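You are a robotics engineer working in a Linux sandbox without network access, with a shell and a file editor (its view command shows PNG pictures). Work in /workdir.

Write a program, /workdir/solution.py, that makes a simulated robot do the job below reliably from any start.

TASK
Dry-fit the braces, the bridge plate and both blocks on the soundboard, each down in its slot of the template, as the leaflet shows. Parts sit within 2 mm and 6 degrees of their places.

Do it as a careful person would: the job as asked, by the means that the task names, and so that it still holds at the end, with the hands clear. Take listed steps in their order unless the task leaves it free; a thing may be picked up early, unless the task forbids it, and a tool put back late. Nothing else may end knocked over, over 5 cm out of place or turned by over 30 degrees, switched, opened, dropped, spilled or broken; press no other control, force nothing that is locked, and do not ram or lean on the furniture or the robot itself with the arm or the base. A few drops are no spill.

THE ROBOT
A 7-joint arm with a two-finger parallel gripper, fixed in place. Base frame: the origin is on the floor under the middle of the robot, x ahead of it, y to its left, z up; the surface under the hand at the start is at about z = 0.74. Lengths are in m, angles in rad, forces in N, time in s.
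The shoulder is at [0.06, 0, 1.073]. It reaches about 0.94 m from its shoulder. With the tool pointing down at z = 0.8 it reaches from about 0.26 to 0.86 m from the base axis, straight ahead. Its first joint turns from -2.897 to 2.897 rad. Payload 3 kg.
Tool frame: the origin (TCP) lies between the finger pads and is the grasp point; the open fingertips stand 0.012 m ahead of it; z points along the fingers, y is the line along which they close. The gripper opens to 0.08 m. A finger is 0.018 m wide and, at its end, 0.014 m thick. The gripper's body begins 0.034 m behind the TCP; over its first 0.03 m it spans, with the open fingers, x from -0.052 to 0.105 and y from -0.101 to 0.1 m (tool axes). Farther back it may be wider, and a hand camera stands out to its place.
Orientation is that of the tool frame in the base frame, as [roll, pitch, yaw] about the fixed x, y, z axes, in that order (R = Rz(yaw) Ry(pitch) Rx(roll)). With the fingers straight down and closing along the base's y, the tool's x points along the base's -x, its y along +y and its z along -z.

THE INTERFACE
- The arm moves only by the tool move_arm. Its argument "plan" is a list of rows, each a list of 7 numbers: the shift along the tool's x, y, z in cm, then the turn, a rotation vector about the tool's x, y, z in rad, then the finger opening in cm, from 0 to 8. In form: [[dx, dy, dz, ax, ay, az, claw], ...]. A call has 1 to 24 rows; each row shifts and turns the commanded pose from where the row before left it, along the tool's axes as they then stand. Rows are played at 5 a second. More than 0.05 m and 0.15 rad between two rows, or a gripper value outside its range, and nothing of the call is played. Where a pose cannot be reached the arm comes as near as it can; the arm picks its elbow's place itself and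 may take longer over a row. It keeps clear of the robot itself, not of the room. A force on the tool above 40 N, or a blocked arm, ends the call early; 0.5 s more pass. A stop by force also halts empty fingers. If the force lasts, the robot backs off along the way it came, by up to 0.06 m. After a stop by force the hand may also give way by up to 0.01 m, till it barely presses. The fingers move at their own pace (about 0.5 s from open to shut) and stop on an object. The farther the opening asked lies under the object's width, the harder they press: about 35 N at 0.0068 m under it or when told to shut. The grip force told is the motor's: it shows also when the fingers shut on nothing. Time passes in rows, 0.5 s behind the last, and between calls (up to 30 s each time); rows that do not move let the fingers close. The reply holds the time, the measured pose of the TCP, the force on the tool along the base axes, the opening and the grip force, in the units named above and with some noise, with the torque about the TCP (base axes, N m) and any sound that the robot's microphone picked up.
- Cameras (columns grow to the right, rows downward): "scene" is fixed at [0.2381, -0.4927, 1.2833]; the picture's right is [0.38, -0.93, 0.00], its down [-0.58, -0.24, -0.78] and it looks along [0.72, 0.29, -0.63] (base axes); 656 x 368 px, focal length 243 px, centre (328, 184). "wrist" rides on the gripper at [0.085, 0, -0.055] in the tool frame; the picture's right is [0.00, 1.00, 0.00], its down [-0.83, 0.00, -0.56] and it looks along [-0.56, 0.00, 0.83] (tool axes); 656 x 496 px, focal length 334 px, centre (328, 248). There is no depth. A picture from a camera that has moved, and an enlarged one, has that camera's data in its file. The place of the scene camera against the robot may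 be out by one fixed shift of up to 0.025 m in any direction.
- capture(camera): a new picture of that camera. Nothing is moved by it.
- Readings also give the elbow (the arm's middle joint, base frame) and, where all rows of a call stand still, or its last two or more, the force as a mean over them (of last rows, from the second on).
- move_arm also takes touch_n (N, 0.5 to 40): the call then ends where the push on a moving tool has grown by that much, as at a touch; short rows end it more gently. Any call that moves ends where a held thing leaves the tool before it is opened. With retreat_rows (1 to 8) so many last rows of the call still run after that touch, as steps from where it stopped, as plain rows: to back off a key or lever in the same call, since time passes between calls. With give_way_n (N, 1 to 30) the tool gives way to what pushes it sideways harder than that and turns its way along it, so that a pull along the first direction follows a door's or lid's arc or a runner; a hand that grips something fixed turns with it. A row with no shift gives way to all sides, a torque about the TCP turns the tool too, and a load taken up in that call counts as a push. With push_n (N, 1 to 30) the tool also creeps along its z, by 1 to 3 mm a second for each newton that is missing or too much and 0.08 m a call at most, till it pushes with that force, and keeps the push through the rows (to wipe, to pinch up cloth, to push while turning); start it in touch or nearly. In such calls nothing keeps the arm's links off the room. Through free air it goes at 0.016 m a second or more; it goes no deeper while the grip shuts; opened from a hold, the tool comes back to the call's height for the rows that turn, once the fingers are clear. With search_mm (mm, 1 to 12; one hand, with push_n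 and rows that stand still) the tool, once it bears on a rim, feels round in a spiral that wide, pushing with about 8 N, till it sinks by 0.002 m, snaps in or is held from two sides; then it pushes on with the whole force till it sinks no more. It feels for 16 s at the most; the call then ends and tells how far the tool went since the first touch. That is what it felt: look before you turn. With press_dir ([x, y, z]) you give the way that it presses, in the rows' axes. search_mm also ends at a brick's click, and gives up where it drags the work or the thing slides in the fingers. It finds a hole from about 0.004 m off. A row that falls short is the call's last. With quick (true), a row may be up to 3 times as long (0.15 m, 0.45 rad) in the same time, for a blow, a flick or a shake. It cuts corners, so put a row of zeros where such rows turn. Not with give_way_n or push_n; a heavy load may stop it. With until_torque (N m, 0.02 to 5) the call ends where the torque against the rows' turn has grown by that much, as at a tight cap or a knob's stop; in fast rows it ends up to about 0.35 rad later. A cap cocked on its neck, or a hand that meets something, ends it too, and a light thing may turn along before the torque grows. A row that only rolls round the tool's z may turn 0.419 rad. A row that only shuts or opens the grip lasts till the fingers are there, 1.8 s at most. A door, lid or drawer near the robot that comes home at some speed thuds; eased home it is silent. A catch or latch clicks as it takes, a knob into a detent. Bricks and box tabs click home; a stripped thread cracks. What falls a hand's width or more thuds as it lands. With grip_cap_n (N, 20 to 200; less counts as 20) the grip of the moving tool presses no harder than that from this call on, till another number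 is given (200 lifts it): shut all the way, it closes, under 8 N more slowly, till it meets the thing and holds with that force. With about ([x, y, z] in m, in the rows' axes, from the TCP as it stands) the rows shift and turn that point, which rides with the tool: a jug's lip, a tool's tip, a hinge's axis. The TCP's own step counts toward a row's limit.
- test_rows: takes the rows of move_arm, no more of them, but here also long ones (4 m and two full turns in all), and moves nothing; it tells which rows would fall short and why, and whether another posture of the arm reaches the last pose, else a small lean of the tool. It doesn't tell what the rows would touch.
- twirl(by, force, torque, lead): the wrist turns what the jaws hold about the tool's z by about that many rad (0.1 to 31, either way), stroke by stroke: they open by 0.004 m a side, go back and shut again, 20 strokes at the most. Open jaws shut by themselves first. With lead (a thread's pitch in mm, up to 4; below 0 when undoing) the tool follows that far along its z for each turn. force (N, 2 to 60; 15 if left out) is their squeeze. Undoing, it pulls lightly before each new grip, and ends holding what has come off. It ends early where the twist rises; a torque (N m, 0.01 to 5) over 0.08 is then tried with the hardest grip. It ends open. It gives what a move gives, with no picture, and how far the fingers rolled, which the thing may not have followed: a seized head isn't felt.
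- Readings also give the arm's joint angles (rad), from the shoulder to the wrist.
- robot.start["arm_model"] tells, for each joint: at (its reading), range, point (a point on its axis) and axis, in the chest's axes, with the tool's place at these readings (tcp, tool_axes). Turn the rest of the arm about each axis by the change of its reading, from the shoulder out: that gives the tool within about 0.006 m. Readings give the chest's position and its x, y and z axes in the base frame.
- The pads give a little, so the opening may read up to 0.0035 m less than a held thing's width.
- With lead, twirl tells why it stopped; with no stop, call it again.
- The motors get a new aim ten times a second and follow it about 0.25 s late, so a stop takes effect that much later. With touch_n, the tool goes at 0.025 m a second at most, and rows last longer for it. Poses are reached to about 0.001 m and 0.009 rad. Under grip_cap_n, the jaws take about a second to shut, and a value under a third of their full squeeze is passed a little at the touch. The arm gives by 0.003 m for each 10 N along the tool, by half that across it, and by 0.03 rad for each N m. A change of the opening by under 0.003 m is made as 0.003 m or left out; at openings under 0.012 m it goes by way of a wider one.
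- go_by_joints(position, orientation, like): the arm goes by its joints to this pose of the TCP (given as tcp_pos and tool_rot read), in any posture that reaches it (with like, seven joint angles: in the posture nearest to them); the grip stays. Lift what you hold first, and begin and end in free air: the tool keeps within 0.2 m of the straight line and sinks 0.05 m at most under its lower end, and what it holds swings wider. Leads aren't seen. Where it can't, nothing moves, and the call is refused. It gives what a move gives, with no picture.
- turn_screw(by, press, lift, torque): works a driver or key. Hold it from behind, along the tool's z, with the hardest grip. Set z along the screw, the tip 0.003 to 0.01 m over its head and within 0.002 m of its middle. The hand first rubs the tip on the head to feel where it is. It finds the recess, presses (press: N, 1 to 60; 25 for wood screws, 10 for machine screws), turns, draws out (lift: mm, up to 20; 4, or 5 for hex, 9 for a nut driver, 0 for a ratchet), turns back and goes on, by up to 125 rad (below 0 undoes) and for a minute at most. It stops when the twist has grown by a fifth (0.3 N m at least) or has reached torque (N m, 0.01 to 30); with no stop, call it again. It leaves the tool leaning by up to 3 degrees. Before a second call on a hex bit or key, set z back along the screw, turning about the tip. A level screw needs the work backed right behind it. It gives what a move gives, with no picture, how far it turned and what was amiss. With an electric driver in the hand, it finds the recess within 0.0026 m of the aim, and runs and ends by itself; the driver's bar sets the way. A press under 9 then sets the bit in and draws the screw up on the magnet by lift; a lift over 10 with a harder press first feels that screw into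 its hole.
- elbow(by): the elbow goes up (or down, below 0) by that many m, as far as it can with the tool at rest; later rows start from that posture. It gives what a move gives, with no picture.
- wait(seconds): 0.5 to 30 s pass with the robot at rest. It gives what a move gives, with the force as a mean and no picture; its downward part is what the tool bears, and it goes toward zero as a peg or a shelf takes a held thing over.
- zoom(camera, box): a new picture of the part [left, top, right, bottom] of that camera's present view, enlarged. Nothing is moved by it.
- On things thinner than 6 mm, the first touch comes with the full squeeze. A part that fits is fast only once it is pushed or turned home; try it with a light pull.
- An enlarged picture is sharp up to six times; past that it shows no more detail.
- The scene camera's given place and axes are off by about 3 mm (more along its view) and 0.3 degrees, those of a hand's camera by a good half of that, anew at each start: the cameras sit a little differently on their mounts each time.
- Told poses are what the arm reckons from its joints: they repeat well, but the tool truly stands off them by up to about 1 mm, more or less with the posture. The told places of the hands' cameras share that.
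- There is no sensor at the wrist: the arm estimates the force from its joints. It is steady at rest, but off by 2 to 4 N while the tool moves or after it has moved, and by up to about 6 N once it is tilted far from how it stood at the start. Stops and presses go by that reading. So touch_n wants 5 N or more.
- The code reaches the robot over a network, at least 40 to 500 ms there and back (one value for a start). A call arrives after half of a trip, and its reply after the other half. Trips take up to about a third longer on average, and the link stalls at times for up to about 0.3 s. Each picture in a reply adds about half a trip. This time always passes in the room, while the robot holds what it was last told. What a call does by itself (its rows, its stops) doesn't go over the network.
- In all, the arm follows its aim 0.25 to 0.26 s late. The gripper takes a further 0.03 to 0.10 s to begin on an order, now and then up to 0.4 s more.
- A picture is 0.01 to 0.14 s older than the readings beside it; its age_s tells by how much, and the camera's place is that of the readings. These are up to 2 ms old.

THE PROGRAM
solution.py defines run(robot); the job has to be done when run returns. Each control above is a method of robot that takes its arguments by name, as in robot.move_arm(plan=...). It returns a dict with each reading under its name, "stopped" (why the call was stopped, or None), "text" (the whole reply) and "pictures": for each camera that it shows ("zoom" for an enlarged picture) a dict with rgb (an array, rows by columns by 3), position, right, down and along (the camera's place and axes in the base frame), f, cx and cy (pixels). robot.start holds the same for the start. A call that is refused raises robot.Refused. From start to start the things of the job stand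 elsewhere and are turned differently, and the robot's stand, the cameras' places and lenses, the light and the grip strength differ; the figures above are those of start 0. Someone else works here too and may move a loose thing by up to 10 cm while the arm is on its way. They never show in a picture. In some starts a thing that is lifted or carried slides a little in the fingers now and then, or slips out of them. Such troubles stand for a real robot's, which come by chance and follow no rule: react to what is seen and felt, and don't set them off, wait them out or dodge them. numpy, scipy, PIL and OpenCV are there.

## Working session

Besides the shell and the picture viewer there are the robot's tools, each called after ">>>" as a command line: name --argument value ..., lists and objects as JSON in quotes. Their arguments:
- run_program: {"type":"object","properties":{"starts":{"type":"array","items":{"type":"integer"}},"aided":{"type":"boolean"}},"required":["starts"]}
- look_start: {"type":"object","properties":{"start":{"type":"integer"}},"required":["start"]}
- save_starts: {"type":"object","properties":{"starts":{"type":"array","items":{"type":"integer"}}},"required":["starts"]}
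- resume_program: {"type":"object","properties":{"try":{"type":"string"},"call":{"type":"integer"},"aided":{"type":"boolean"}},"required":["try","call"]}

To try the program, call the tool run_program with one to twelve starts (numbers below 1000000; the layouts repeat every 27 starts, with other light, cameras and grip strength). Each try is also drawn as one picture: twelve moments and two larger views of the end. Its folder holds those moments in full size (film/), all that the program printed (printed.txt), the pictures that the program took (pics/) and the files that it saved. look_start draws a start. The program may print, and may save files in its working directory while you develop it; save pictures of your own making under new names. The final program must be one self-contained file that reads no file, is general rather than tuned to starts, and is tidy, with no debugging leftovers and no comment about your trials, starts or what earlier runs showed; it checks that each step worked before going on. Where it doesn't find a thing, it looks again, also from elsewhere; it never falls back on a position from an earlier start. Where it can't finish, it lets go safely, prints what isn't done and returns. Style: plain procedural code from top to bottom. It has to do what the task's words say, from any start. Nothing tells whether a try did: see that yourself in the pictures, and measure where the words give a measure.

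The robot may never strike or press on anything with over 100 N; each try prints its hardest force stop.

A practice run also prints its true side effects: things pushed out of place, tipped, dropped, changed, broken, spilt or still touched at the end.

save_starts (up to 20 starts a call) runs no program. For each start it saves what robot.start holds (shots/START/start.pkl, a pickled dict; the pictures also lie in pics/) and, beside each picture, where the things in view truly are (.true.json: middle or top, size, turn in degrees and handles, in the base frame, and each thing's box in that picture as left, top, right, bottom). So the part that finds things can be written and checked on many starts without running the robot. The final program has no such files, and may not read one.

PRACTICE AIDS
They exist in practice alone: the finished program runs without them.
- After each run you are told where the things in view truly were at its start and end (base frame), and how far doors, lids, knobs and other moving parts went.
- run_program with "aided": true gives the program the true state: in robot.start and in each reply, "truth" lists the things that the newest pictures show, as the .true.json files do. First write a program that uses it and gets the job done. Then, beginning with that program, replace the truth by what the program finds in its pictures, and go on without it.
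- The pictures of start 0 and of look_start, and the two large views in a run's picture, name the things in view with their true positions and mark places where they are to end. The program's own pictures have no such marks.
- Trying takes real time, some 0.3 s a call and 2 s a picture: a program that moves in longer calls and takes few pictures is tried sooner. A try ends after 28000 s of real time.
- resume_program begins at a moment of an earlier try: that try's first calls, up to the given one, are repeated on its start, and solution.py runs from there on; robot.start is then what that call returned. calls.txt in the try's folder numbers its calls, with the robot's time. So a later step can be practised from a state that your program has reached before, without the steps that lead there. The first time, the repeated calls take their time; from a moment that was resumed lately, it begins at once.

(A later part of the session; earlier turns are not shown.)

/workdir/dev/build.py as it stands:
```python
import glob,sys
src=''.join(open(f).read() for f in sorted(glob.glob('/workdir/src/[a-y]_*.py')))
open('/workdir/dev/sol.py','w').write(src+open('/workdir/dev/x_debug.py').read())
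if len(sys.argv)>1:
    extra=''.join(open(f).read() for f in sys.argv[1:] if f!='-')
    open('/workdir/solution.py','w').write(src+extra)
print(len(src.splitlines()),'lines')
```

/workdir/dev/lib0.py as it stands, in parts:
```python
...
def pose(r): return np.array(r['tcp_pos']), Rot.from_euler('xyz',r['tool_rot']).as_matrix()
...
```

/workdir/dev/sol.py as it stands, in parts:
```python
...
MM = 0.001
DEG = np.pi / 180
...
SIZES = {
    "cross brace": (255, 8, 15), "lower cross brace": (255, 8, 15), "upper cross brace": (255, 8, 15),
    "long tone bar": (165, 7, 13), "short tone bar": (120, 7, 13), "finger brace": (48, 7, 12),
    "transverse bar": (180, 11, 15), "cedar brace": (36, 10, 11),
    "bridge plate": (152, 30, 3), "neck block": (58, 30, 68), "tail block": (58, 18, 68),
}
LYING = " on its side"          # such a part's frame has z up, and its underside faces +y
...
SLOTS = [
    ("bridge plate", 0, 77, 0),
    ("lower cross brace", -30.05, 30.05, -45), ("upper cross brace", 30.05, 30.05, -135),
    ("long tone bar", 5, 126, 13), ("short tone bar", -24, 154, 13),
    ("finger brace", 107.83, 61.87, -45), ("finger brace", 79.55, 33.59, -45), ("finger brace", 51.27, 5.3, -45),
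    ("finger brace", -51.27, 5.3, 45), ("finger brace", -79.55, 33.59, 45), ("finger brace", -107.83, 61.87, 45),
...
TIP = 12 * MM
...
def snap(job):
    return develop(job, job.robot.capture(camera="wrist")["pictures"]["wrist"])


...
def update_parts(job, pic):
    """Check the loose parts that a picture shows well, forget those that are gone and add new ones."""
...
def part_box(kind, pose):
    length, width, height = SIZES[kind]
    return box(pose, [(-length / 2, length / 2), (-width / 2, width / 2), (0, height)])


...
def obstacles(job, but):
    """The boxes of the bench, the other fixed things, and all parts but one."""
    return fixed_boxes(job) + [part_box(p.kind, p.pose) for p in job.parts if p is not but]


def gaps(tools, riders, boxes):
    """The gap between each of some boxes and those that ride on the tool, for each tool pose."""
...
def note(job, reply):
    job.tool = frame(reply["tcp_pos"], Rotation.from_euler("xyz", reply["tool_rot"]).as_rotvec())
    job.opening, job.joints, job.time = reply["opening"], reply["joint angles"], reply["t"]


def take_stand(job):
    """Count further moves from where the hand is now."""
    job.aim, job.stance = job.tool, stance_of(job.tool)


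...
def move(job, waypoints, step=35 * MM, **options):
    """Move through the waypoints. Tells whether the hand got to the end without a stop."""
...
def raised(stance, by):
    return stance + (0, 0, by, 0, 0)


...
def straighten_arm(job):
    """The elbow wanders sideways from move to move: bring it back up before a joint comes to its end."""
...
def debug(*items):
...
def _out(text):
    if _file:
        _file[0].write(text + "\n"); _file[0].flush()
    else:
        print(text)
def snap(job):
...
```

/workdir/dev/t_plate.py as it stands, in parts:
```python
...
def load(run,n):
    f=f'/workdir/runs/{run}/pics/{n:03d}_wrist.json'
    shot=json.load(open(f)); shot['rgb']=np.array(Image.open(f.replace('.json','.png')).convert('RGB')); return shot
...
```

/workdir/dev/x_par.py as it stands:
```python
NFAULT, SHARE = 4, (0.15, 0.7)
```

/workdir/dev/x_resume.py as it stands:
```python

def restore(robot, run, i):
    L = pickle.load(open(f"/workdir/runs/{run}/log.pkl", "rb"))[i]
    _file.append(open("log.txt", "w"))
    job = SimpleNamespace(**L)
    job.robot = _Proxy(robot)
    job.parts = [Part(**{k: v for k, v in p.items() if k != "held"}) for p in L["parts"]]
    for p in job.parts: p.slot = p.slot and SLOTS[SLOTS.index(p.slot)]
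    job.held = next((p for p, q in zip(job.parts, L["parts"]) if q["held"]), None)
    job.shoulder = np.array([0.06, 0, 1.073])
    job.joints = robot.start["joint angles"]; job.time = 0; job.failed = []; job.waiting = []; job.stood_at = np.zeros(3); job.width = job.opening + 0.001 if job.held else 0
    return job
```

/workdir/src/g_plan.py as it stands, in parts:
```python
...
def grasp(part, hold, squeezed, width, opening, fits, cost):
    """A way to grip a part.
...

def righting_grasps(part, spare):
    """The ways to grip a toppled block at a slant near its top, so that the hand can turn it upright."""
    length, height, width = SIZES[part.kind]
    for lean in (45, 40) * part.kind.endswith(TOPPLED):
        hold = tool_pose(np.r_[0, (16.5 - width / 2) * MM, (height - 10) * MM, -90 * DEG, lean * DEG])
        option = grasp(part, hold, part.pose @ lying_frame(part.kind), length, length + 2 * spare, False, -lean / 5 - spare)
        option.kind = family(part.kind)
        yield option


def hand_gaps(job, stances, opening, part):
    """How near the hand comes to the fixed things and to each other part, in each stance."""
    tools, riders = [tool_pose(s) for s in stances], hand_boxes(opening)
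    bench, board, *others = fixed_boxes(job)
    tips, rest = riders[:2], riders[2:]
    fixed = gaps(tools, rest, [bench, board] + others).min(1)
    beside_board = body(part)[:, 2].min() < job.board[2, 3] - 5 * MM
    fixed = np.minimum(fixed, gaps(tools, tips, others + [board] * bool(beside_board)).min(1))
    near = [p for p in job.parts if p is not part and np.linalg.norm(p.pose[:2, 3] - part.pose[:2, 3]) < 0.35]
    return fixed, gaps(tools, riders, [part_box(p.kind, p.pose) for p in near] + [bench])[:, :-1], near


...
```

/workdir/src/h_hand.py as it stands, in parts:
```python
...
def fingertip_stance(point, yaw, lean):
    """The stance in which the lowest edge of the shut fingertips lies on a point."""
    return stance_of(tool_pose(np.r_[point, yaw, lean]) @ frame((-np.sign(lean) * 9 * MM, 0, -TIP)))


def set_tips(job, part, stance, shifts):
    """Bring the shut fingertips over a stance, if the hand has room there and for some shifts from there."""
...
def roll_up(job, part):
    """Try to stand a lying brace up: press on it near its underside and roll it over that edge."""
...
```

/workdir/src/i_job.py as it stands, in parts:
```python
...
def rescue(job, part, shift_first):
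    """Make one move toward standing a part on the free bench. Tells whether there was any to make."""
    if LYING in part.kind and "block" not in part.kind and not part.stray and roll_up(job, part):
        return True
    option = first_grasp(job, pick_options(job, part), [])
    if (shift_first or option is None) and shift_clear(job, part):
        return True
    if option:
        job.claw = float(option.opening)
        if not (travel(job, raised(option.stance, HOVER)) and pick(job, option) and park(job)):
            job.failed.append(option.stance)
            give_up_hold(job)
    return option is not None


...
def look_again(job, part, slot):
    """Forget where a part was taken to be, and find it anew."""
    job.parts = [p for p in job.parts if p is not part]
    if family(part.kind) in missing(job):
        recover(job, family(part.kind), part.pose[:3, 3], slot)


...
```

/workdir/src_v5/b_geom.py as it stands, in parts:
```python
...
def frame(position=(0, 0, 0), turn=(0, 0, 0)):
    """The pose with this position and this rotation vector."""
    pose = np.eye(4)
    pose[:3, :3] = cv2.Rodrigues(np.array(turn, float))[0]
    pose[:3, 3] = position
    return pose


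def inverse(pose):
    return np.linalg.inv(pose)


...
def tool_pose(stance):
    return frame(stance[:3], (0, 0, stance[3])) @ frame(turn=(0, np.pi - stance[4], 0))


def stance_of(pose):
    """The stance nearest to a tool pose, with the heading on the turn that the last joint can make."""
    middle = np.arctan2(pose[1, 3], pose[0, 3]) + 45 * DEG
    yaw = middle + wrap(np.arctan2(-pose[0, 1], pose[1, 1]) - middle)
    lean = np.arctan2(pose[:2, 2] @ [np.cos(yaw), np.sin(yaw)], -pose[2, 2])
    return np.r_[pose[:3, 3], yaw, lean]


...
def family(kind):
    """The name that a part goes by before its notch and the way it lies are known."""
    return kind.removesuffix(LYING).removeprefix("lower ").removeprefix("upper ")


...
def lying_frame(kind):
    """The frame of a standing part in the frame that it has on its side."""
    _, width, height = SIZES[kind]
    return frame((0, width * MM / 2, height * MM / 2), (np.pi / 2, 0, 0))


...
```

>>> run_program --starts '[29,34,35,36,45,46,49,50]' --aided true

```text
start 29: the program ran to its end; ended at 1432 s after 495 calls; force stops 0; side effects: none; picture: runs/064_start29/film.png
truly, at the start (base frame, m): lower cross brace middle [0.684, 0.303, 0.748], turned 4.0 degrees; upper cross brace middle [0.737, 0.347, 0.747], turned 4.0 degrees; transverse bar middle [0.689, 0.386, 0.747], turned -3.0 degrees; long tone bar middle [0.814, 0.429, 0.746], turned 9.0 degrees; short tone bar middle [0.682, 0.508, 0.746], turned -18.0 degrees; finger brace middle [0.447, -0.199, 0.746], turned 8.0 degrees; finger brace middle [0.728, -0.251, 0.746], turned -20.0 degrees; finger brace middle [0.642, -0.236, 0.746], turned 13.0 degrees; finger brace middle [0.579, -0.281, 0.746], turned 17.0 degrees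; finger brace middle [0.548, -0.316, 0.746], turned -14.0 degrees; finger brace middle [0.75, -0.353, 0.746], turned -3.0 degrees; cedar brace middle [0.459, -0.258, 0.745], turned 19.0 degrees; cedar brace middle [0.722, -0.321, 0.745], turned -21.0 degrees; cedar brace middle [0.47, -0.331, 0.745], turned -7.0 degrees; cedar brace middle [0.595, -0.367, 0.745], turned -33.0 degrees; neck block middle [0.801, -0.234, 0.774], turned -82.0 degrees
truly, at the end (base frame, m): lower cross brace middle [0.635, 0.045, 0.768], turned -45.0 degrees; upper cross brace middle [0.694, 0.045, 0.768], turned -135.0 degrees; transverse bar middle [0.665, -0.107, 0.768], turned 0.0 degrees; long tone bar middle [0.671, 0.141, 0.767], turned -167.0 degrees; short tone bar middle [0.641, 0.169, 0.767], turned 13.0 degrees; finger brace middle [0.773, 0.076, 0.767], turned -45.0 degrees; finger brace middle [0.716, 0.02, 0.767], turned -45.0 degrees; finger brace middle [0.744, 0.049, 0.767], turned -45.0 degrees; finger brace middle [0.614, 0.02, 0.767], turned 45.0 degrees; finger brace middle [0.585, 0.048, 0.767], turned 45.0 degrees; finger brace middle [0.558, 0.077, 0.767], turned 45.0 degrees; cedar brace middle [0.613, -0.076, 0.766], turned 90.0 degrees; cedar brace middle [0.717, -0.076, 0.766], turned -90.0 degrees; cedar brace middle [0.608, -0.138, 0.766], turned 0.0 degrees; cedar brace middle [0.722, -0.138, 0.766], turned 0.0 degrees; neck block middle [0.665, -0.157, 0.795], turned -90.0 degrees
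[('bridge plate', 0.29), ('upper cross brace', 0.34), ('finger brace', 0.21), ('cedar brace', 0.25)]
All parts sit in their slots.

start 34: the program ran to its end; ended at 1213 s after 461 calls; force stops 0; side effects: none; picture: runs/064_start34/film.png
truly, at the start (base frame, m): lower cross brace middle [0.692, 0.189, 0.748], turned -2.0 degrees; upper cross brace middle [0.641, 0.244, 0.747], turned 2.0 degrees; transverse bar middle [0.729, 0.3, 0.747], turned 0.0 degrees; long tone bar middle [0.653, 0.339, 0.746], turned 2.0 degrees; short tone bar middle [0.646, 0.391, 0.746], turned 11.0 degrees; finger brace middle [0.452, -0.222, 0.746], turned -10.0 degrees; finger brace middle [0.683, -0.344, 0.746], turned 27.0 degrees; finger brace middle [0.517, -0.341, 0.746], turned -24.0 degrees; finger brace middle [0.581, -0.388, 0.746], turned 4.0 degrees; finger brace middle [0.463, -0.394, 0.746], turned 13.0 degrees; finger brace middle [0.696, -0.397, 0.746], turned 2.0 degrees; cedar brace middle [0.476, -0.434, 0.745], turned -13.0 degrees; cedar brace middle [0.64, -0.478, 0.745], turned -13.0 degrees; cedar brace middle [0.544, -0.493, 0.745], turned -26.0 degrees; cedar brace middle [0.754, -0.527, 0.745], turned -11.0 degrees; neck block middle [0.793, -0.354, 0.774], turned -94.0 degrees
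truly, at the end (base frame, m): lower cross brace middle [0.635, -0.055, 0.768], turned -45.0 degrees; upper cross brace middle [0.695, -0.055, 0.768], turned -135.0 degrees; transverse bar middle [0.665, -0.207, 0.768], turned 0.0 degrees; long tone bar middle [0.67, 0.041, 0.767], turned 13.0 degrees; short tone bar middle [0.641, 0.069, 0.767], turned 13.0 degrees; finger brace middle [0.585, -0.052, 0.767], turned 45.0 degrees; finger brace middle [0.716, -0.079, 0.767], turned -45.0 degrees; finger brace middle [0.614, -0.079, 0.767], turned 46.0 degrees; finger brace middle [0.744, -0.051, 0.767], turned -45.0 degrees; finger brace middle [0.557, -0.022, 0.767], turned 45.0 degrees; finger brace middle [0.772, -0.023, 0.767], turned -45.0 degrees; cedar brace middle [0.718, -0.176, 0.766], turned -90.0 degrees; cedar brace middle [0.723, -0.238, 0.766], turned 0.0 degrees; cedar brace middle [0.613, -0.176, 0.766], turned -90.0 degrees; cedar brace middle [0.608, -0.238, 0.766], turned 0.0 degrees; neck block middle [0.665, -0.257, 0.795], turned -90.0 degrees
[('bridge plate', 0.58), ('finger brace', 0.41), ('transverse bar', 0.24), ('cedar brace', 0.51)]
All parts sit in their slots.

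start 35: the program ran to its end; ended at 2072 s after 810 calls; force stops 1, the hardest at 40 N; side effects: none; picture: runs/064_start35/film.png
truly, at the start (base frame, m): lower cross brace middle [0.688, 0.192, 0.748], turned -6.0 degrees; upper cross brace middle [0.707, 0.244, 0.747], turned -5.0 degrees; transverse bar middle [0.555, 0.293, 0.747], turned 0.0 degrees; long tone bar middle [0.717, 0.334, 0.746], turned -8.0 degrees; short tone bar middle [0.742, 0.292, 0.746], turned 6.0 degrees; finger brace middle [0.496, -0.36, 0.746], turned -22.0 degrees; finger brace middle [0.615, -0.341, 0.746], turned 11.0 degrees; finger brace middle [0.54, -0.398, 0.746], turned -11.0 degrees; finger brace middle [0.712, -0.337, 0.746], turned 0.0 degrees; finger brace middle [0.484, -0.322, 0.746], turned -1.0 degrees; finger brace middle [0.627, -0.388, 0.746], turned 9.0 degrees; cedar brace middle [0.593, -0.475, 0.745], turned -10.0 degrees; cedar brace middle [0.654, -0.483, 0.745], turned 2.0 degrees; cedar brace middle [0.584, -0.536, 0.745], turned -28.0 degrees; cedar brace middle [0.638, -0.534, 0.745], turned -14.0 degrees; neck block middle [0.814, -0.332, 0.774], turned -79.0 degrees
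truly, at the end (base frame, m): lower cross brace middle [0.635, -0.055, 0.768], turned -45.0 degrees; upper cross brace middle [0.695, -0.055, 0.768], turned -135.0 degrees; transverse bar middle [0.665, -0.207, 0.768], turned 0.0 degrees; long tone bar middle [0.67, 0.042, 0.767], turned 13.0 degrees; short tone bar middle [0.641, 0.069, 0.767], turned 13.0 degrees; finger brace middle [0.744, -0.051, 0.767], turned -45.0 degrees; finger brace middle [0.716, -0.079, 0.767], turned -45.0 degrees; finger brace middle [0.557, -0.023, 0.767], turned -135.0 degrees; finger brace middle [0.586, -0.051, 0.767], turned 45.0 degrees; finger brace middle [0.614, -0.08, 0.767], turned 45.0 degrees; finger brace middle [0.773, -0.022, 0.767], turned -45.0 degrees; cedar brace middle [0.608, -0.238, 0.766], turned 0.0 degrees; cedar brace middle [0.722, -0.238, 0.766], turned -180.0 degrees; cedar brace middle [0.613, -0.176, 0.766], turned -90.0 degrees; cedar brace middle [0.717, -0.176, 0.766], turned -90.0 degrees; neck block middle [0.665, -0.257, 0.795], turned -91.0 degrees
[('bridge plate', 0.29), ('finger brace', 0.46), ('finger brace', 0.5), ('cedar brace', 0.54)]
All parts sit in their slots.

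start 36: the program ran to its end; ended at 1375 s after 552 calls; force stops 0; side effects: none; picture: runs/064_start36/film.png
truly, at the start (base frame, m): lower cross brace middle [0.577, 0.233, 0.748], turned -3.0 degrees; upper cross brace middle [0.689, 0.181, 0.747], turned 0.0 degrees; transverse bar middle [0.713, 0.267, 0.747], turned 1.0 degrees; long tone bar middle [0.788, 0.342, 0.746], turned -2.0 degrees; short tone bar middle [0.591, 0.387, 0.746], turned 29.0 degrees; finger brace middle [0.443, -0.239, 0.746], turned 36.0 degrees; finger brace middle [0.619, -0.343, 0.746], turned -28.0 degrees; finger brace middle [0.58, -0.4, 0.746], turned 3.0 degrees; finger brace middle [0.7, -0.379, 0.746], turned 23.0 degrees; finger brace middle [0.521, -0.447, 0.746], turned 3.0 degrees; finger brace middle [0.624, -0.431, 0.746], turned -5.0 degrees; cedar brace middle [0.443, -0.387, 0.745], turned -22.0 degrees; cedar brace middle [0.628, -0.461, 0.745], turned 12.0 degrees; cedar brace middle [0.498, -0.486, 0.745], turned -3.0 degrees; cedar brace middle [0.704, -0.552, 0.745], turned 33.0 degrees; neck block middle [0.777, -0.344, 0.774], turned -106.0 degrees
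truly, at the end (base frame, m): lower cross brace middle [0.635, -0.055, 0.768], turned -45.0 degrees; upper cross brace middle [0.696, -0.055, 0.768], turned -135.0 degrees; transverse bar middle [0.665, -0.207, 0.768], turned 0.0 degrees; long tone bar middle [0.67, 0.041, 0.767], turned 13.0 degrees; short tone bar middle [0.641, 0.069, 0.767], turned 13.0 degrees; finger brace middle [0.614, -0.08, 0.767], turned 45.0 degrees; finger brace middle [0.716, -0.079, 0.767], turned -45.0 degrees; finger brace middle [0.772, -0.023, 0.767], turned -45.0 degrees; finger brace middle [0.744, -0.051, 0.767], turned -45.0 degrees; finger brace middle [0.586, -0.051, 0.767], turned 46.0 degrees; finger brace middle [0.557, -0.023, 0.767], turned 45.0 degrees; cedar brace middle [0.613, -0.176, 0.766], turned -89.0 degrees; cedar brace middle [0.722, -0.238, 0.766], turned -180.0 degrees; cedar brace middle [0.717, -0.176, 0.766], turned -90.0 degrees; cedar brace middle [0.608, -0.238, 0.766], turned 0.0 degrees; neck block middle [0.665, -0.257, 0.795], turned -90.0 degrees
[('lower cross brace', 0.27), ('finger brace', 0.26), ('finger brace', 0.28), ('tail block', 0.26)]
All parts sit in their slots.

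start 45: the program ran to its end; ended at 2908 s after 1101 calls; force stops 0; side effects: br stub is still touched; picture: runs/064_start45/film.png
truly, at the start (base frame, m): lower cross brace middle [0.57, 0.201, 0.748], turned 2.0 degrees; upper cross brace middle [0.596, 0.246, 0.747], turned -6.0 degrees; transverse bar middle [0.689, 0.292, 0.747], turned 0.0 degrees; long tone bar middle [0.666, 0.33, 0.746], turned -8.0 degrees; short tone bar middle [0.662, 0.403, 0.746], turned -18.0 degrees; finger brace middle [0.489, -0.316, 0.746], turned -21.0 degrees; finger brace middle [0.652, -0.359, 0.746], turned 9.0 degrees; finger brace middle [0.517, -0.386, 0.746], turned 34.0 degrees; finger brace middle [0.631, -0.393, 0.746], turned 2.0 degrees; finger brace middle [0.457, -0.373, 0.746], turned 20.0 degrees; finger brace middle [0.677, -0.427, 0.746], turned -11.0 degrees; cedar brace middle [0.517, -0.502, 0.745], turned -7.0 degrees; cedar brace middle [0.728, -0.383, 0.745], turned 23.0 degrees; cedar brace middle [0.445, -0.472, 0.745], turned 12.0 degrees; cedar brace middle [0.574, -0.472, 0.745], turned -28.0 degrees; neck block middle [0.845, -0.36, 0.774], turned -102.0 degrees
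truly, at the end (base frame, m): lower cross brace middle [0.635, -0.055, 0.768], turned -45.0 degrees; upper cross brace middle [0.695, -0.055, 0.768], turned -135.0 degrees; transverse bar middle [0.665, -0.207, 0.768], turned 0.0 degrees; long tone bar middle [0.67, 0.041, 0.767], turned 13.0 degrees; short tone bar middle [0.641, 0.069, 0.767], turned 13.0 degrees; finger brace middle [0.614, -0.08, 0.767], turned 45.0 degrees; finger brace middle [0.745, -0.051, 0.767], turned -45.0 degrees; finger brace middle [0.717, -0.08, 0.767], turned -45.0 degrees; cedar brace middle [0.633, -0.328, 0.746], turned 41.0 degrees; cedar brace middle [0.728, -0.383, 0.745], turned 23.0 degrees; cedar brace middle [0.613, -0.18, 0.768], turned 91.0 degrees; cedar brace middle [0.717, -0.176, 0.766], turned -90.0 degrees; neck block middle [0.845, -0.36, 0.774], turned -102.0 degrees; tail block middle [0.755, -0.339, 0.774], turned -104.0 degrees; bridge plate middle [0.665, -0.008, 0.762], turned -90.0 degrees; leaflet middle [0.951, -0.068, 0.873], turned -90.0 degrees
[('bridge plate', 0.39), ('short tone bar', 0.25), ('finger brace', 0.4), ('cedar brace', 0.64)]
CRASH

start 46: the program ran to its end; ended at 2972 s after 1101 calls; force stops 1, the hardest at 40 N; side effects: none; picture: runs/064_start46/film.png
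truly, at the start (base frame, m): lower cross brace middle [0.638, 0.196, 0.748], turned -3.0 degrees; upper cross brace middle [0.671, 0.243, 0.747], turned 0.0 degrees; transverse bar middle [0.642, 0.292, 0.747], turned -4.0 degrees; long tone bar middle [0.653, 0.339, 0.746], turned -1.0 degrees; short tone bar middle [0.747, 0.407, 0.746], turned 3.0 degrees; finger brace middle [0.45, -0.249, 0.746], turned 7.0 degrees; finger brace middle [0.74, -0.357, 0.746], turned 17.0 degrees; finger brace middle [0.565, -0.39, 0.746], turned -17.0 degrees; finger brace middle [0.67, -0.342, 0.746], turned 30.0 degrees; finger brace middle [0.533, -0.341, 0.746], turned 10.0 degrees; finger brace middle [0.583, -0.426, 0.746], turned 1.0 degrees; cedar brace middle [0.453, -0.442, 0.745], turned -18.0 degrees; cedar brace middle [0.713, -0.414, 0.745], turned 16.0 degrees; cedar brace middle [0.592, -0.456, 0.745], turned 0.0 degrees; cedar brace middle [0.608, -0.523, 0.745], turned -18.0 degrees; neck block middle [0.841, -0.34, 0.774], turned -102.0 degrees
truly, at the end (base frame, m): lower cross brace middle [0.635, -0.055, 0.768], turned -45.0 degrees; upper cross brace middle [0.695, -0.055, 0.768], turned -135.0 degrees; transverse bar middle [0.642, 0.292, 0.747], turned -4.0 degrees; long tone bar middle [0.67, 0.041, 0.767], turned 13.0 degrees; short tone bar middle [0.641, 0.069, 0.767], turned 13.0 degrees; finger brace middle [0.716, -0.079, 0.767], turned -45.0 degrees; finger brace middle [0.495, -0.506, 0.743], turned 31.0 degrees; finger brace middle [0.772, -0.023, 0.767], turned -45.0 degrees; finger brace middle [0.614, -0.079, 0.767], turned 46.0 degrees; finger brace middle [0.744, -0.051, 0.767], turned -45.0 degrees; finger brace middle [0.666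, -0.366, 0.743], turned -135.0 degrees; cedar brace middle [0.453, -0.442, 0.745], turned -18.0 degrees; cedar brace middle [0.715, -0.417, 0.746], turned 20.0 degrees; cedar brace middle [0.592, -0.456, 0.745], turned 0.0 degrees; cedar brace middle [0.608, -0.523, 0.745], turned -18.0 degrees; neck block middle [0.841, -0.34, 0.774], turned -102.0 degrees
[('finger brace', 0.15), ('finger brace', 0.62), ('finger brace', 0.3), ('transverse bar', 0.44)]
CRASH

start 49: the program ran to its end; ended at 1262 s after 477 calls; force stops 0; side effects: none; picture: runs/064_start49/film.png
truly, at the start (base frame, m): lower cross brace middle [0.691, 0.21, 0.748], turned 3.0 degrees; upper cross brace middle [0.601, 0.25, 0.747], turned -4.0 degrees; transverse bar middle [0.636, 0.299, 0.747], turned -4.0 degrees; long tone bar middle [0.675, 0.33, 0.746], turned 0.0 degrees; short tone bar middle [0.582, 0.396, 0.746], turned -6.0 degrees; finger brace middle [0.558, -0.337, 0.746], turned -19.0 degrees; finger brace middle [0.66, -0.352, 0.746], turned -12.0 degrees; finger brace middle [0.462, -0.345, 0.746], turned -9.0 degrees; finger brace middle [0.582, -0.379, 0.746], turned 20.0 degrees; finger brace middle [0.567, -0.434, 0.746], turned 10.0 degrees; finger brace middle [0.683, -0.447, 0.746], turned 3.0 degrees; cedar brace middle [0.467, -0.394, 0.745], turned 3.0 degrees; cedar brace middle [0.581, -0.468, 0.745], turned 17.0 degrees; cedar brace middle [0.578, -0.539, 0.745], turned -17.0 degrees; cedar brace middle [0.521, -0.506, 0.745], turned -5.0 degrees; neck block middle [0.844, -0.332, 0.774], turned -64.0 degrees
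truly, at the end (base frame, m): lower cross brace middle [0.635, -0.055, 0.768], turned -45.0 degrees; upper cross brace middle [0.695, -0.055, 0.768], turned -135.0 degrees; transverse bar middle [0.665, -0.207, 0.768], turned 0.0 degrees; long tone bar middle [0.67, 0.042, 0.767], turned 13.0 degrees; short tone bar middle [0.641, 0.069, 0.767], turned 13.0 degrees; finger brace middle [0.557, -0.023, 0.767], turned 45.0 degrees; finger brace middle [0.613, -0.079, 0.767], turned 45.0 degrees; finger brace middle [0.586, -0.051, 0.767], turned 46.0 degrees; finger brace middle [0.716, -0.079, 0.767], turned -45.0 degrees; finger brace middle [0.744, -0.051, 0.767], turned -45.0 degrees; finger brace middle [0.772, -0.023, 0.767], turned -45.0 degrees; cedar brace middle [0.722, -0.238, 0.766], turned 0.0 degrees; cedar brace middle [0.613, -0.176, 0.766], turned 90.0 degrees; cedar brace middle [0.608, -0.237, 0.766], turned 0.0 degrees; cedar brace middle [0.717, -0.175, 0.766], turned -90.0 degrees; neck block middle [0.665, -0.257, 0.795], turned -90.0 degrees
[('lower cross brace', 0.67), ('long tone bar', 0.68), ('short tone bar', 0.23), ('cedar brace', 0.62)]
All parts sit in their slots.

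start 50: the program ran to its end; ended at 3032 s after 1101 calls; force stops 2, the hardest at 40 N; side effects: none; picture: runs/064_start50/film.png
truly, at the start (base frame, m): lower cross brace middle [0.725, 0.187, 0.748], turned -2.0 degrees; upper cross brace middle [0.629, 0.243, 0.747], turned 2.0 degrees; transverse bar middle [0.712, 0.288, 0.747], turned 0.0 degrees; long tone bar middle [0.742, 0.322, 0.746], turned 5.0 degrees; short tone bar middle [0.682, 0.415, 0.746], turned -14.0 degrees; finger brace middle [0.526, -0.357, 0.746], turned 8.0 degrees; finger brace middle [0.598, -0.338, 0.746], turned -24.0 degrees; finger brace middle [0.507, -0.32, 0.746], turned -8.0 degrees; finger brace middle [0.708, -0.395, 0.746], turned 7.0 degrees; finger brace middle [0.665, -0.456, 0.746], turned -9.0 degrees; finger brace middle [0.611, -0.394, 0.746], turned -6.0 degrees; cedar brace middle [0.47, -0.414, 0.745], turned -22.0 degrees; cedar brace middle [0.579, -0.462, 0.745], turned -21.0 degrees; cedar brace middle [0.481, -0.473, 0.745], turned -33.0 degrees; cedar brace middle [0.616, -0.538, 0.745], turned 20.0 degrees; neck block middle [0.73, -0.343, 0.774], turned -98.0 degrees
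truly, at the end (base frame, m): lower cross brace middle [0.635, -0.055, 0.768], turned -45.0 degrees; upper cross brace middle [0.696, -0.055, 0.768], turned -135.0 degrees; transverse bar middle [0.665, -0.207, 0.768], turned 0.0 degrees; long tone bar middle [0.67, 0.041, 0.767], turned 13.0 degrees; short tone bar middle [0.641, 0.069, 0.767], turned 13.0 degrees; finger brace middle [0.557, -0.023, 0.767], turned 46.0 degrees; finger brace middle [0.586, -0.051, 0.767], turned -135.0 degrees; finger brace middle [0.614, -0.08, 0.767], turned -135.0 degrees; cedar brace middle [0.47, -0.414, 0.745], turned -22.0 degrees; cedar brace middle [0.579, -0.462, 0.745], turned -21.0 degrees; cedar brace middle [0.481, -0.473, 0.745], turned -33.0 degrees; cedar brace middle [0.695, -0.364, 0.745], turned -46.0 degrees; neck block middle [0.483, 0.315, 0.774], turned -90.0 degrees; tail block middle [0.816, -0.403, 0.774], turned -70.0 degrees; bridge plate middle [0.665, -0.008, 0.762], turned -90.0 degrees; plate rest middle [0.775, -0.514, 0.746], turned -10.0 degrees
[('finger brace', 0.28), ('finger brace', 0.26), ('finger brace', 0.17), ('cedar brace', 0.66)]
CRASH
```

```bash
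cd /workdir; cat > dev/sf.py <<'E'
"""Recovery summary: per slot with trouble, the sequence of finds."""
import sys,re,glob
for run in sys.argv[1:]:
  for d in sorted(glob.glob(f'/workdir/runs/{run}')):
    print('==',d.split('/')[-1]); out=[]; slot=''; n0=n=0
    def flush():
        if any(o[0] in 'Ffn' for o in out): print('  ',slot,'[%d calls]'%(n-n0),' | '.join(out[:14]),'...%d'%len(out) if len(out)>14 else '')
    tr=''
    for l in open(d+'/log.txt'):
        m=re.match(r'    #(\d+)',l)
        if m: n=int(m[1])
        if l.startswith('slot'): flush(); out=[]; slot=l[7:20]; n0=n
        elif l.startswith('FAULT'): out.append('FAULT')
        elif l.startswith('STOP<') and 'left the tool' in l: out.append('FSLIP')
        elif l.startswith('TRUTH'): tr=re.search(r'T\((\w+) \[([^\]]*)\] z(\S+) (t\w+)',l); tr=tr and '%s,%s,%s'%(tr[1][:1],tr[3].split('/')[0],tr[4])
        elif l.startswith('found'):
            m=re.search(r'found (.*?) \[(\S+) (\S+) (\S+) \| (\S+) (\S+) (\S+)\] (\w+)',l)
            out.append('f%s%s(%.0f,%.0f,%.0f°;%s)'%('L' if 'side' in m[1] else '','S' if m[8]=='True' else '',float(m[2]),float(m[3]),float(m[7]),tr))
        elif l.startswith(('not found','no plan','CRASH')): out.append(l.strip()[:9])
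    flush()
E
python3 dev/sf.py '064_*'
```

```text
== 064_start29
   bridge plate' [30 calls] FAULT | f(2,-398,33°;c,-21,t0) 
   lower cross b [31 calls] f(-70,286,4°;l,-21,t0) 
   upper cross b [78 calls] FAULT | fL(12,347,1°;u,-21,t90) | fL(-150,441,2°;u,-21,t90) | fL(-149,441,2°;u,-21,t90) | fL(-148,437,2°;u,-21,t90) | fL(-148,431,2°;u,-21,t90) | f(-148,437,2°;u,-21,t0) 
   finger brace' [30 calls] FAULT | f(-83,-277,6°;f,-21,t0) 
   cedar brace', [43 calls] FAULT | f(-29,-305,130°;c,-21,t0) | FSLIP | f(-97,-245,140°;c,-21,t0) 
   tail block',  [45 calls] FSLIP | f(-90,-259,90°;c,0,t0) 
== 064_start34
   bridge plate' [31 calls] FAULT | f(-88,-373,54°;c,-21,t0) 
   finger brace' [45 calls] FAULT | fS(-88,-174,171°;f,3,t0) | f(-270,-239,135°;f,-21,t0) 
   transverse ba [38 calls] FAULT | f(49,276,0°;t,-21,t0) 
   cedar brace', [87 calls] FAULT | fL(-9,-277,132°;c,-21,t90) | fL(-30,-279,135°;c,-21,t90) | fL(-33,-285,136°;c,-21,t90) | fL(-26,-281,127°;c,-21,t90) | fL(-46,-296,127°;c,-21,t90) | fL(-39,-292,127°;c,-21,t90) | f(-17,-273,126°;c,-21,t0) 
== 064_start35
   bridge plate' [123 calls] FAULT | f(32,-371,10°;c,-21,t0) | f(-241,-401,46°;f,-21,t0) | FSLIP | fS(-66,-59,12°;f,-21,t0) | FSLIP | fS(-137,-165,-12°;f,-21,t0) | fS(-137,-165,-12°;f,-21,t0) | fS(-135,-156,-12°;f,-21,t0) | fS(-135,-156,-12°;f,-21,t0) | f(-240,-320,-45°;f,-21,t0) 
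   short tone ba [74 calls] FSLIP | fS(-14,178,12°;s,3,t0) | f(-1,440,-0°;s,-21,t0) | FSLIP | fS(-20,186,12°;s,3,t0) | f(-30,440,180°;s,-21,t0) 
   finger brace' [100 calls] FAULT | fS(-30,-162,154°;f,3,t0) | FAULT | fL(-103,-257,-25°;f,-21,t90) | fL(-103,-258,-25°;f,-21,t90) | fL(-104,-260,-25°;f,-21,t90) | fL(-104,-260,-25°;f,-21,t90) | fL(-103,-258,-25°;f,-21,t90) | fL(-104,-259,-25°;f,-21,t90) | fL(-104,-259,-25°;f,-21,t90) 
   finger brace' [216 calls] fL(-104,-259,-24°;f,-21,t90) | fL(-104,-258,-24°;f,-21,t90) | fL(-103,-257,-24°;f,-21,t90) | fL(-103,-255,-25°;f,-21,t90) | fL(-90,-280,-46°;f,-21,t90) | fL(-106,-292,121°;f,-21,t90) | fL(-103,-289,119°;f,-21,t90) | fL(-98,-287,117°;f,-21,t90) | no plan | fL(-100,-288,117°;f,-21,t90) | fL(-97,-286,120°;f,-21,t90) | fL(-97,-286,120°;f,-21,t90) | fL(-98,-287,120°;f,-21,t90) | fL(-93,-283,127°;f,-21,t90) ...18
   cedar brace', [33 calls] FAULT | f(-6,-259,119°;c,-21,t0) 
   cedar brace', [52 calls] fS(-52,-94,90°;c,0,t5) | f(-90,-279,90°;c,-21,t0) 
== 064_start36
   lower cross b [71 calls] FAULT | fLS(-79,262,173°;l,-21,t48) | fLS(-74,263,175°;l,-21,t45) | f(-74,264,175°;l,-21,t0) 
   finger brace' [43 calls] FAULT | f(-91,-275,173°;f,-21,t0) | FAULT | f(-4,-249,26°;f,-21,t0) 
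   cedar brace', [50 calls] fS(-51,-98,90°;c,0,t6) | f(-60,-280,91°;c,-21,t0) 
   tail block',  [119 calls] FAULT | fLS(123,-231,154°;c,0,t0) | fLS(122,-234,156°;c,0,t0) | fLS(129,-243,-17°;c,0,t0) | fLS(129,-244,-17°;c,0,t0) | fLS(129,-250,-14°;c,0,t0) | fL(128,-258,167°;c,0,t0) | fL(125,-268,168°;c,0,t0) | fL(-59,-401,-0°;n,0,t0) 
== 064_start45
   bridge plate' [44 calls] FAULT | fS(5,-84,-24°;f,-21,t0) | f(-211,442,-0°;u,-21,t0) 
   short tone ba [63 calls] FAULT | fL(-5,442,164°;s,-21,t90) | fL(-6,439,164°;s,-21,t90) | fL(-7,435,164°;s,-21,t90) | f(-9,427,164°;s,-21,t0) 
   finger brace' [98 calls] FAULT | fLS(-18,-110,-64°;f,3,t90) | fL(-269,-439,-45°;f,-21,t90) | fL(-268,-439,-45°;f,-21,t90) | fL(-271,-442,-43°;f,-21,t90) | fL(-286,-458,-41°;f,-21,t90) | fL(-287,-461,-40°;f,-21,t90) | fL(-286,-460,-39°;f,-21,t90) | fL(-284,-460,-39°;f,-21,t90) 
   finger brace' [692 calls] fL(-286,-464,-38°;f,-21,t90) | fL(-285,-463,-38°;f,-21,t90) | fL(-284,-463,-38°;f,-21,t90) | fL(-284,-463,-38°;f,-21,t90) | fL(-285,-465,-38°;f,-21,t90) | fL(-287,-467,-38°;f,-21,t90) | fL(-285,-467,-38°;f,-21,t90) | fL(-285,-468,-38°;f,-21,t90) | fL(-286,-469,-36°;f,-21,t90) | fL(-289,-473,-32°;f,-21,t90) | fL(-288,-473,-32°;f,-21,t90) | fL(-290,-476,-32°;f,-21,t90) | fL(-290,-476,-32°;f,-21,t90) | fL(-292,-482,-32°;f,-21,t90) ...64
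   cedar brace', [48 calls] FAULT | fL(-28,-248,-138°;c,-21,t90) | fL(-31,-245,-138°;c,-21,t90) | f(-31,-243,41°;c,-21,t0) 
== 064_start46
   bridge plate' [148 calls] FSLIP | fS(49,-312,-5°;c,-21,t0) | fS(49,-312,-4°;c,-21,t0) | fS(54,-261,24°;f,-21,t90) | fS(30,-270,23°;f,-21,t0) | f(34,-283,15°;f,-21,t0) | FAULT | fL(53,-251,-159°;f,-21,t90) | fL(53,-251,-159°;f,-21,t90) | fL(-150,-439,-136°;f,-21,t90) | fL(-152,-437,-135°;f,-21,t90) | fL(-155,-434,-138°;f,-21,t90) | fL(-155,-434,-139°;f,-21,t90) | fL(-155,-434,-138°;f,-21,t90) ...15
   lower cross b [52 calls] f(22,265,180°;l,-21,t0) | f(22,265,180°;l,-21,t0) | f(22,265,180°;l,-21,t0) 
   long tone bar [31 calls] FSLIP | f(-7,327,2°;l,-21,t0) 
   short tone ba [29 calls] FSLIP | f(16,288,10°;s,-21,t0) 
   finger brace' [113 calls] FAULT | fS(32,-91,155°;f,3,t0) | FAULT | fLS(-0,-148,72°;f,3,t90) | fL(-0,-279,45°;f,-21,t90) | fL(3,-283,44°;f,-21,t90) | fL(6,-286,44°;f,-21,t90) | fL(7,-286,44°;f,-21,t90) | fL(7,-285,44°;f,-21,t90) | fL(11,-289,42°;f,-21,t90) 
   finger brace' [335 calls] fL(-9,-236,-155°;f,-21,t90) | fL(-1,-254,-156°;f,-21,t90) | fL(-61,-280,-135°;f,-21,t90) | fL(-60,-280,-135°;f,-21,t90) | fL(-65,-276,-135°;f,-21,t90) | fL(-64,-276,-135°;f,-21,t90) | fL(-68,-272,-135°;f,-21,t90) | fL(-68,-273,-135°;f,-21,t90) | fL(15,-294,42°;f,-21,t90) | fL(18,-296,42°;f,-21,t90) | fL(21,-300,40°;f,-21,t90) | fL(21,-299,40°;f,-21,t90) | fL(22,-301,38°;f,-21,t90) | fL(22,-301,41°;f,-21,t90) ...28
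   finger brace' [330 calls] fL(22,-302,40°;f,-21,t90) | fL(24,-302,41°;f,-21,t90) | fL(24,-304,40°;f,-21,t90) | fL(24,-304,39°;f,-21,t90) | fL(25,-304,39°;f,-21,t90) | fL(24,-303,39°;f,-21,t90) | fL(24,-303,39°;f,-21,t90) | fL(23,-301,40°;f,-21,t90) | fL(24,-303,39°;f,-21,t90) | fL(24,-302,38°;f,-21,t90) | fL(26,-305,38°;f,-21,t90) | fL(26,-305,38°;f,-21,t90) | fL(27,-304,38°;f,-21,t90) | fL(29,-306,42°;f,-21,t90) ...29
== 064_start49
   lower cross b [63 calls] FAULT | fS(-12,134,152°;l,3,t0) | f(-267,402,90°;l,-21,t0) | f(-308,436,92°;l,-21,t0) 
   upper cross b [30 calls] FSLIP | f(-57,322,170°;u,-21,t0) 
   long tone bar [56 calls] FAULT | fLS(8,211,10°;l,3,t90) | fL(-60,319,0°;l,-21,t90) | f(-60,325,-0°;l,-21,t0) 
   short tone ba [35 calls] FAULT | f(-74,441,176°;s,-21,t0) 
   cedar brace', [30 calls] FSLIP | FAULT | f(-34,-319,136°;c,-21,t0) 
== 064_start50
   finger brace' [150 calls] FAULT | f(-7,-226,164°;f,-21,t0) | FAULT | fL(-20,-229,167°;f,-21,t0) | FAULT | fL(-107,-236,24°;f,-21,t90) | fL(-240,-200,46°;f,-21,t90) | fL(-239,-200,46°;f,-21,t90) | fL(-244,-195,46°;f,-21,t90) | fL(-241,-198,46°;f,-21,t90) | fL(-237,-202,47°;f,-21,t90) | fL(-238,-200,48°;f,-21,t90) | fL(-237,-201,45°;f,-21,t90) 
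   finger brace' [81 calls] no plan | fS(25,-238,180°;f,-21,t0) | fS(24,-238,180°;f,-21,t0) | fS(25,-238,-180°;f,-21,t0) | fLS(1,-236,165°;f,-21,t0) | f(-1,-281,134°;f,-21,t0) 
   finger brace' [59 calls] no plan | f(5,-228,164°;f,-21,t0) | no plan | f(23,-234,164°;f,-21,t0) 
   finger brace' [604 calls] fL(-234,-204,47°;f,-21,t90) | fL(-237,-202,50°;f,-21,t90) | fL(-233,-205,52°;f,-21,t90) | fL(-228,-208,52°;f,-21,t90) | fL(-236,-202,51°;f,-21,t90) | fL(-249,-191,51°;f,-21,t90) | fL(-264,-179,51°;f,-21,t90) | fL(-268,-174,51°;f,-21,t90) | no plan | fL(-274,-168,51°;f,-21,t90) | fL(-287,-156,51°;f,-21,t90) | fL(-284,-160,54°;f,-21,t90) | fL(-280,-163,54°;f,-21,t90) | fL(-275,-166,58°;f,-21,t90) ...40
   cedar brace', [31 calls] FAULT | fL(49,-234,-58°;c,-21,t90) | fL(30,-280,-46°;c,-21,t90) | CRASH Tra 
```

```bash
cd /workdir; cp -r src src_v6; python3 - <<'E'
p='/workdir/src/g_plan.py'
s=open(p).read()
s=s[:s.index("def righting_grasps")]+'''def righting_grasps(part, spare):
    """The ways to grip a short part on its side by its ends and at a slant, so that the hand can turn it upright.

    Down at the bench the hand can't make the whole quarter turn: a brace tips the rest of the way by itself.
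    """
    length, height, width = SIZES[part.kind]
    for lean in (45, 40) * (LYING in part.kind and length < 70):
        if "block" in part.kind:
            hold = tool_pose(np.r_[0, (16.5 - width / 2) * MM, (height - 10) * MM, -90 * DEG, lean * DEG])
            squeezed = part.pose @ lying_frame(part.kind)
        else:
            hold = fingertip_pose((0, 0, 0), -90 * DEG, 28 * DEG)
            squeezed = part.pose @ fingertip_pose((0, (height / 2 - 3) * MM, 0.5 * MM), -90 * DEG, -lean * DEG) @ inverse(hold)
        option = grasp(part, hold, squeezed, length, length + 2 * spare, False, -lean / 5 - spare)
        option.kind = family(part.kind)
        yield option


'''+s[s.index("def hand_gaps"):]
open(p,'w').write(s)
p='/workdir/src/b_geom.py'
s=open(p).read()
s=s.replace('''def stance_of(pose):''','''def fingertip_pose(point, yaw, lean):
    """The tool's pose in which the lowest edge of the fingertips lies on a point."""
    return tool_pose(np.r_[point, yaw, lean]) @ frame((-np.sign(lean) * 9 * MM, 0, -TIP))


def stance_of(pose):''')
open(p,'w').write(s)
p='/workdir/src/h_hand.py'
s=open(p).read()
s=s.replace('''    """The stance in which the lowest edge of the shut fingertips lies on a point."""
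    return stance_of(tool_pose(np.r_[point, yaw, lean]) @ frame((-np.sign(lean) * 9 * MM, 0, -TIP)))''','''    return stance_of(fingertip_pose(point, yaw, lean))''')
open(p,'w').write(s)
p='/workdir/src/i_job.py'
s=open(p).read()
s=s.replace('''if LYING in part.kind and "block" not in part.kind and not part.stray and roll_up(job, part):''','''if LYING in part.kind and SIZES[part.kind][0] > 70 and not part.stray and roll_up(job, part):''')
open(p,'w').write(s)
E
python3 - <<'E'
import pickle
L=pickle.load(open("/workdir/runs/064_start34/log.pkl","rb"))
for i,l in enumerate(L[:14]): print(i,l['call'],len(l['parts']),sum(p['slot'] is not None for p in l['parts']))
E
cat > dev/x_exp4.py <<'E'

def knock(job, part):
    """development only: push a standing brace over"""
    h = SIZES[part.kind][2] * MM
    for sign, turn in product((1, -1), (0, np.pi)):
        way = sign * part.pose[:3, 1]
        stance = fingertip_stance(part.pose[:3, 3] - way * 20 * MM + (0, 0, h - 2.5 * MM), np.arctan2(way[1], way[0]) + turn, 0)
        moved = frame(way * 22 * MM) @ part.pose
        if gaps([moved], [part_box(part.kind, np.eye(4))], obstacles(job, part)[1:]).min() > 3 * MM and set_tips(job, part, stance, [way * 20 * MM]):
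            move(job, [stance], 4 * MM)
            move(job, [stance + np.r_[way * 21 * MM, 0, 0]], 7 * MM)
            move(job, [raised(job.stance, 45 * MM)], 15 * MM)
            return True
    return False

def run(robot):
    RUN, PIC, KINDS = EXP
    job = restore(robot, RUN, PIC); note(job, robot.start); take_stand(job)
    try:
        update_parts(job, snap(job))
        done = []
        for kind in KINDS:
            debug("slot", (kind,))
            for part in [p for p in job.parts if family(p.kind) == kind and not p.slot and LYING not in p.kind][::-1 if kind in done else 1]:
                straighten_arm(job)
                if knock(job, part):
                    _out("FAULT")
                    look_again(job, part, next(s for s in SLOTS if family(s[0]) == kind))
                    job.parts = [p for p in job.parts if LYING not in p.kind or p.slot] + [p for p in job.parts if LYING in p.kind]
                    break
        debug("slot", ("end",))
    except Exception:
        print(traceback.format_exc())
E
```

```text
0 7 0 0
1 9 0 0
2 11 0 0
3 13 0 0
4 16 13 0
5 19 18 0
6 30 17 0
7 32 17 0
8 34 18 0
9 40 18 0
10 47 18 0
11 49 18 1
12 51 18 1
13 57 18 1
```

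```bash
cd /workdir; echo 'EXP = ("064_start34", 5, ["finger brace"]*6 + ["cedar brace"]*4)' > dev/x_par.py; python3 dev/build.py dev/x_debug.py dev/x_resume.py dev/x_par.py dev/x_fault.py dev/x_exp4.py
```

```text
1524 lines
```

>>> resume_program --try "064_start34" --call 19 --aided true

```text
start 34: the program ran to its end; ended at 1336 s after 486 calls; force stops 0; side effects: none; picture: runs/065_start34/film.png
truly, at the start (base frame, m): lower cross brace middle [0.692, 0.189, 0.748], turned -2.0 degrees; upper cross brace middle [0.641, 0.244, 0.747], turned 2.0 degrees; transverse bar middle [0.729, 0.3, 0.747], turned 0.0 degrees; long tone bar middle [0.653, 0.339, 0.746], turned 2.0 degrees; short tone bar middle [0.646, 0.391, 0.746], turned 11.0 degrees; finger brace middle [0.452, -0.222, 0.746], turned -10.0 degrees; finger brace middle [0.683, -0.344, 0.746], turned 27.0 degrees; finger brace middle [0.517, -0.341, 0.746], turned -24.0 degrees; finger brace middle [0.581, -0.388, 0.746], turned 4.0 degrees; finger brace middle [0.463, -0.394, 0.746], turned 13.0 degrees; finger brace middle [0.696, -0.397, 0.746], turned 2.0 degrees; cedar brace middle [0.476, -0.434, 0.745], turned -13.0 degrees; cedar brace middle [0.64, -0.478, 0.745], turned -13.0 degrees; cedar brace middle [0.544, -0.493, 0.745], turned -26.0 degrees; cedar brace middle [0.754, -0.527, 0.745], turned -11.0 degrees; neck block middle [0.793, -0.354, 0.774], turned -94.0 degrees
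truly, at the end (base frame, m): lower cross brace middle [0.692, 0.189, 0.748], turned -2.0 degrees; upper cross brace middle [0.641, 0.244, 0.747], turned 2.0 degrees; transverse bar middle [0.729, 0.3, 0.747], turned 0.0 degrees; long tone bar middle [0.653, 0.339, 0.746], turned 2.0 degrees; short tone bar middle [0.646, 0.391, 0.746], turned 11.0 degrees; finger brace middle [0.392, -0.407, 0.743], turned -45.0 degrees; finger brace middle [0.528, -0.407, 0.746], turned 179.0 degrees; finger brace middle [0.405, -0.315, 0.746], turned -45.0 degrees; finger brace middle [0.464, -0.515, 0.746], turned -46.0 degrees; cedar brace middle [0.472, -0.448, 0.746], turned -13.0 degrees; cedar brace middle [0.636, -0.492, 0.746], turned -13.0 degrees; cedar brace middle [0.53, -0.522, 0.746], turned -33.0 degrees; cedar brace middle [0.754, -0.527, 0.745], turned -11.0 degrees; neck block middle [0.793, -0.354, 0.774], turned -94.0 degrees; tail block middle [0.78, -0.413, 0.774], turned -100.0 degrees; bridge plate middle [0.784, -0.474, 0.755], turned -81.0 degrees
```

```bash
cd /workdir; python3 dev/sf.py '065_*'
```

```text
== 065_start34
   finger brace' [25 calls] FAULT | fL(-199,-319,14°;f,-21,t90) | f(-248,-408,132°;f,-21,t0) 
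   finger brace' [80 calls] FAULT | fL(-85,-287,-176°;f,-21,t90) | fL(-61,-320,-180°;f,-21,t90) | fL(-267,-278,-45°;f,-21,t90) | fL(-231,-197,-55°;f,-21,t90) | fL(-264,-238,-46°;f,-21,t90) | f(-260,-231,135°;f,-21,t0) 
   finger brace' [117 calls] FAULT | fL(23,-268,27°;f,-21,t90) | fL(-90,-319,1°;f,-21,t90) | fL(-61,-278,45°;f,-21,t90) | fL(-78,-262,45°;f,-21,t90) | fL(-74,-266,-135°;f,-21,t90) | fL(-58,-279,-44°;f,-21,t90) | fL(-40,-261,-44°;f,-21,t90) | fL(-60,-281,45°;f,-21,t90) 
   finger brace' [77 calls] FAULT | fL(-151,-266,-24°;f,-21,t90) | fL(-88,-309,22°;f,-21,t90) | fL(-92,-273,160°;f,-21,t90) | fL(-100,-296,161°;f,-21,t90) | fLS(-105,-312,117°;f,-21,t90) | f(-136,-323,-1°;f,-21,t0) 
   finger brace' [115 calls] FAULT | fL(-214,-147,-10°;f,-21,t90) | fL(-209,-159,-46°;f,-21,t90) | fL(-270,-321,136°;f,-21,t90) | fL(-287,-338,136°;f,-21,t90) | fL(-266,-318,-45°;f,-21,t90) | fL(-271,-323,135°;f,-21,t90) | fL(-288,-340,135°;f,-21,t90) | fL(-268,-319,-46°;f,-21,t90) 
   finger brace' [39 calls] FAULT | fL(-258,-418,-48°;f,-21,t90) | fL(-179,-440,135°;f,-21,t90) | f(-200,-430,134°;f,-21,t0) 
   cedar brace', [8 calls] FAULT | f(-126,-422,155°;c,-21,t0) 
   cedar brace', [8 calls] FAULT | f(-28,-409,167°;c,-21,t0) 
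   cedar brace', [8 calls] FAULT | f(-192,-364,167°;c,-21,t0) 
   cedar brace', [8 calls] FAULT | f(-134,-439,147°;c,-21,t0) 
```

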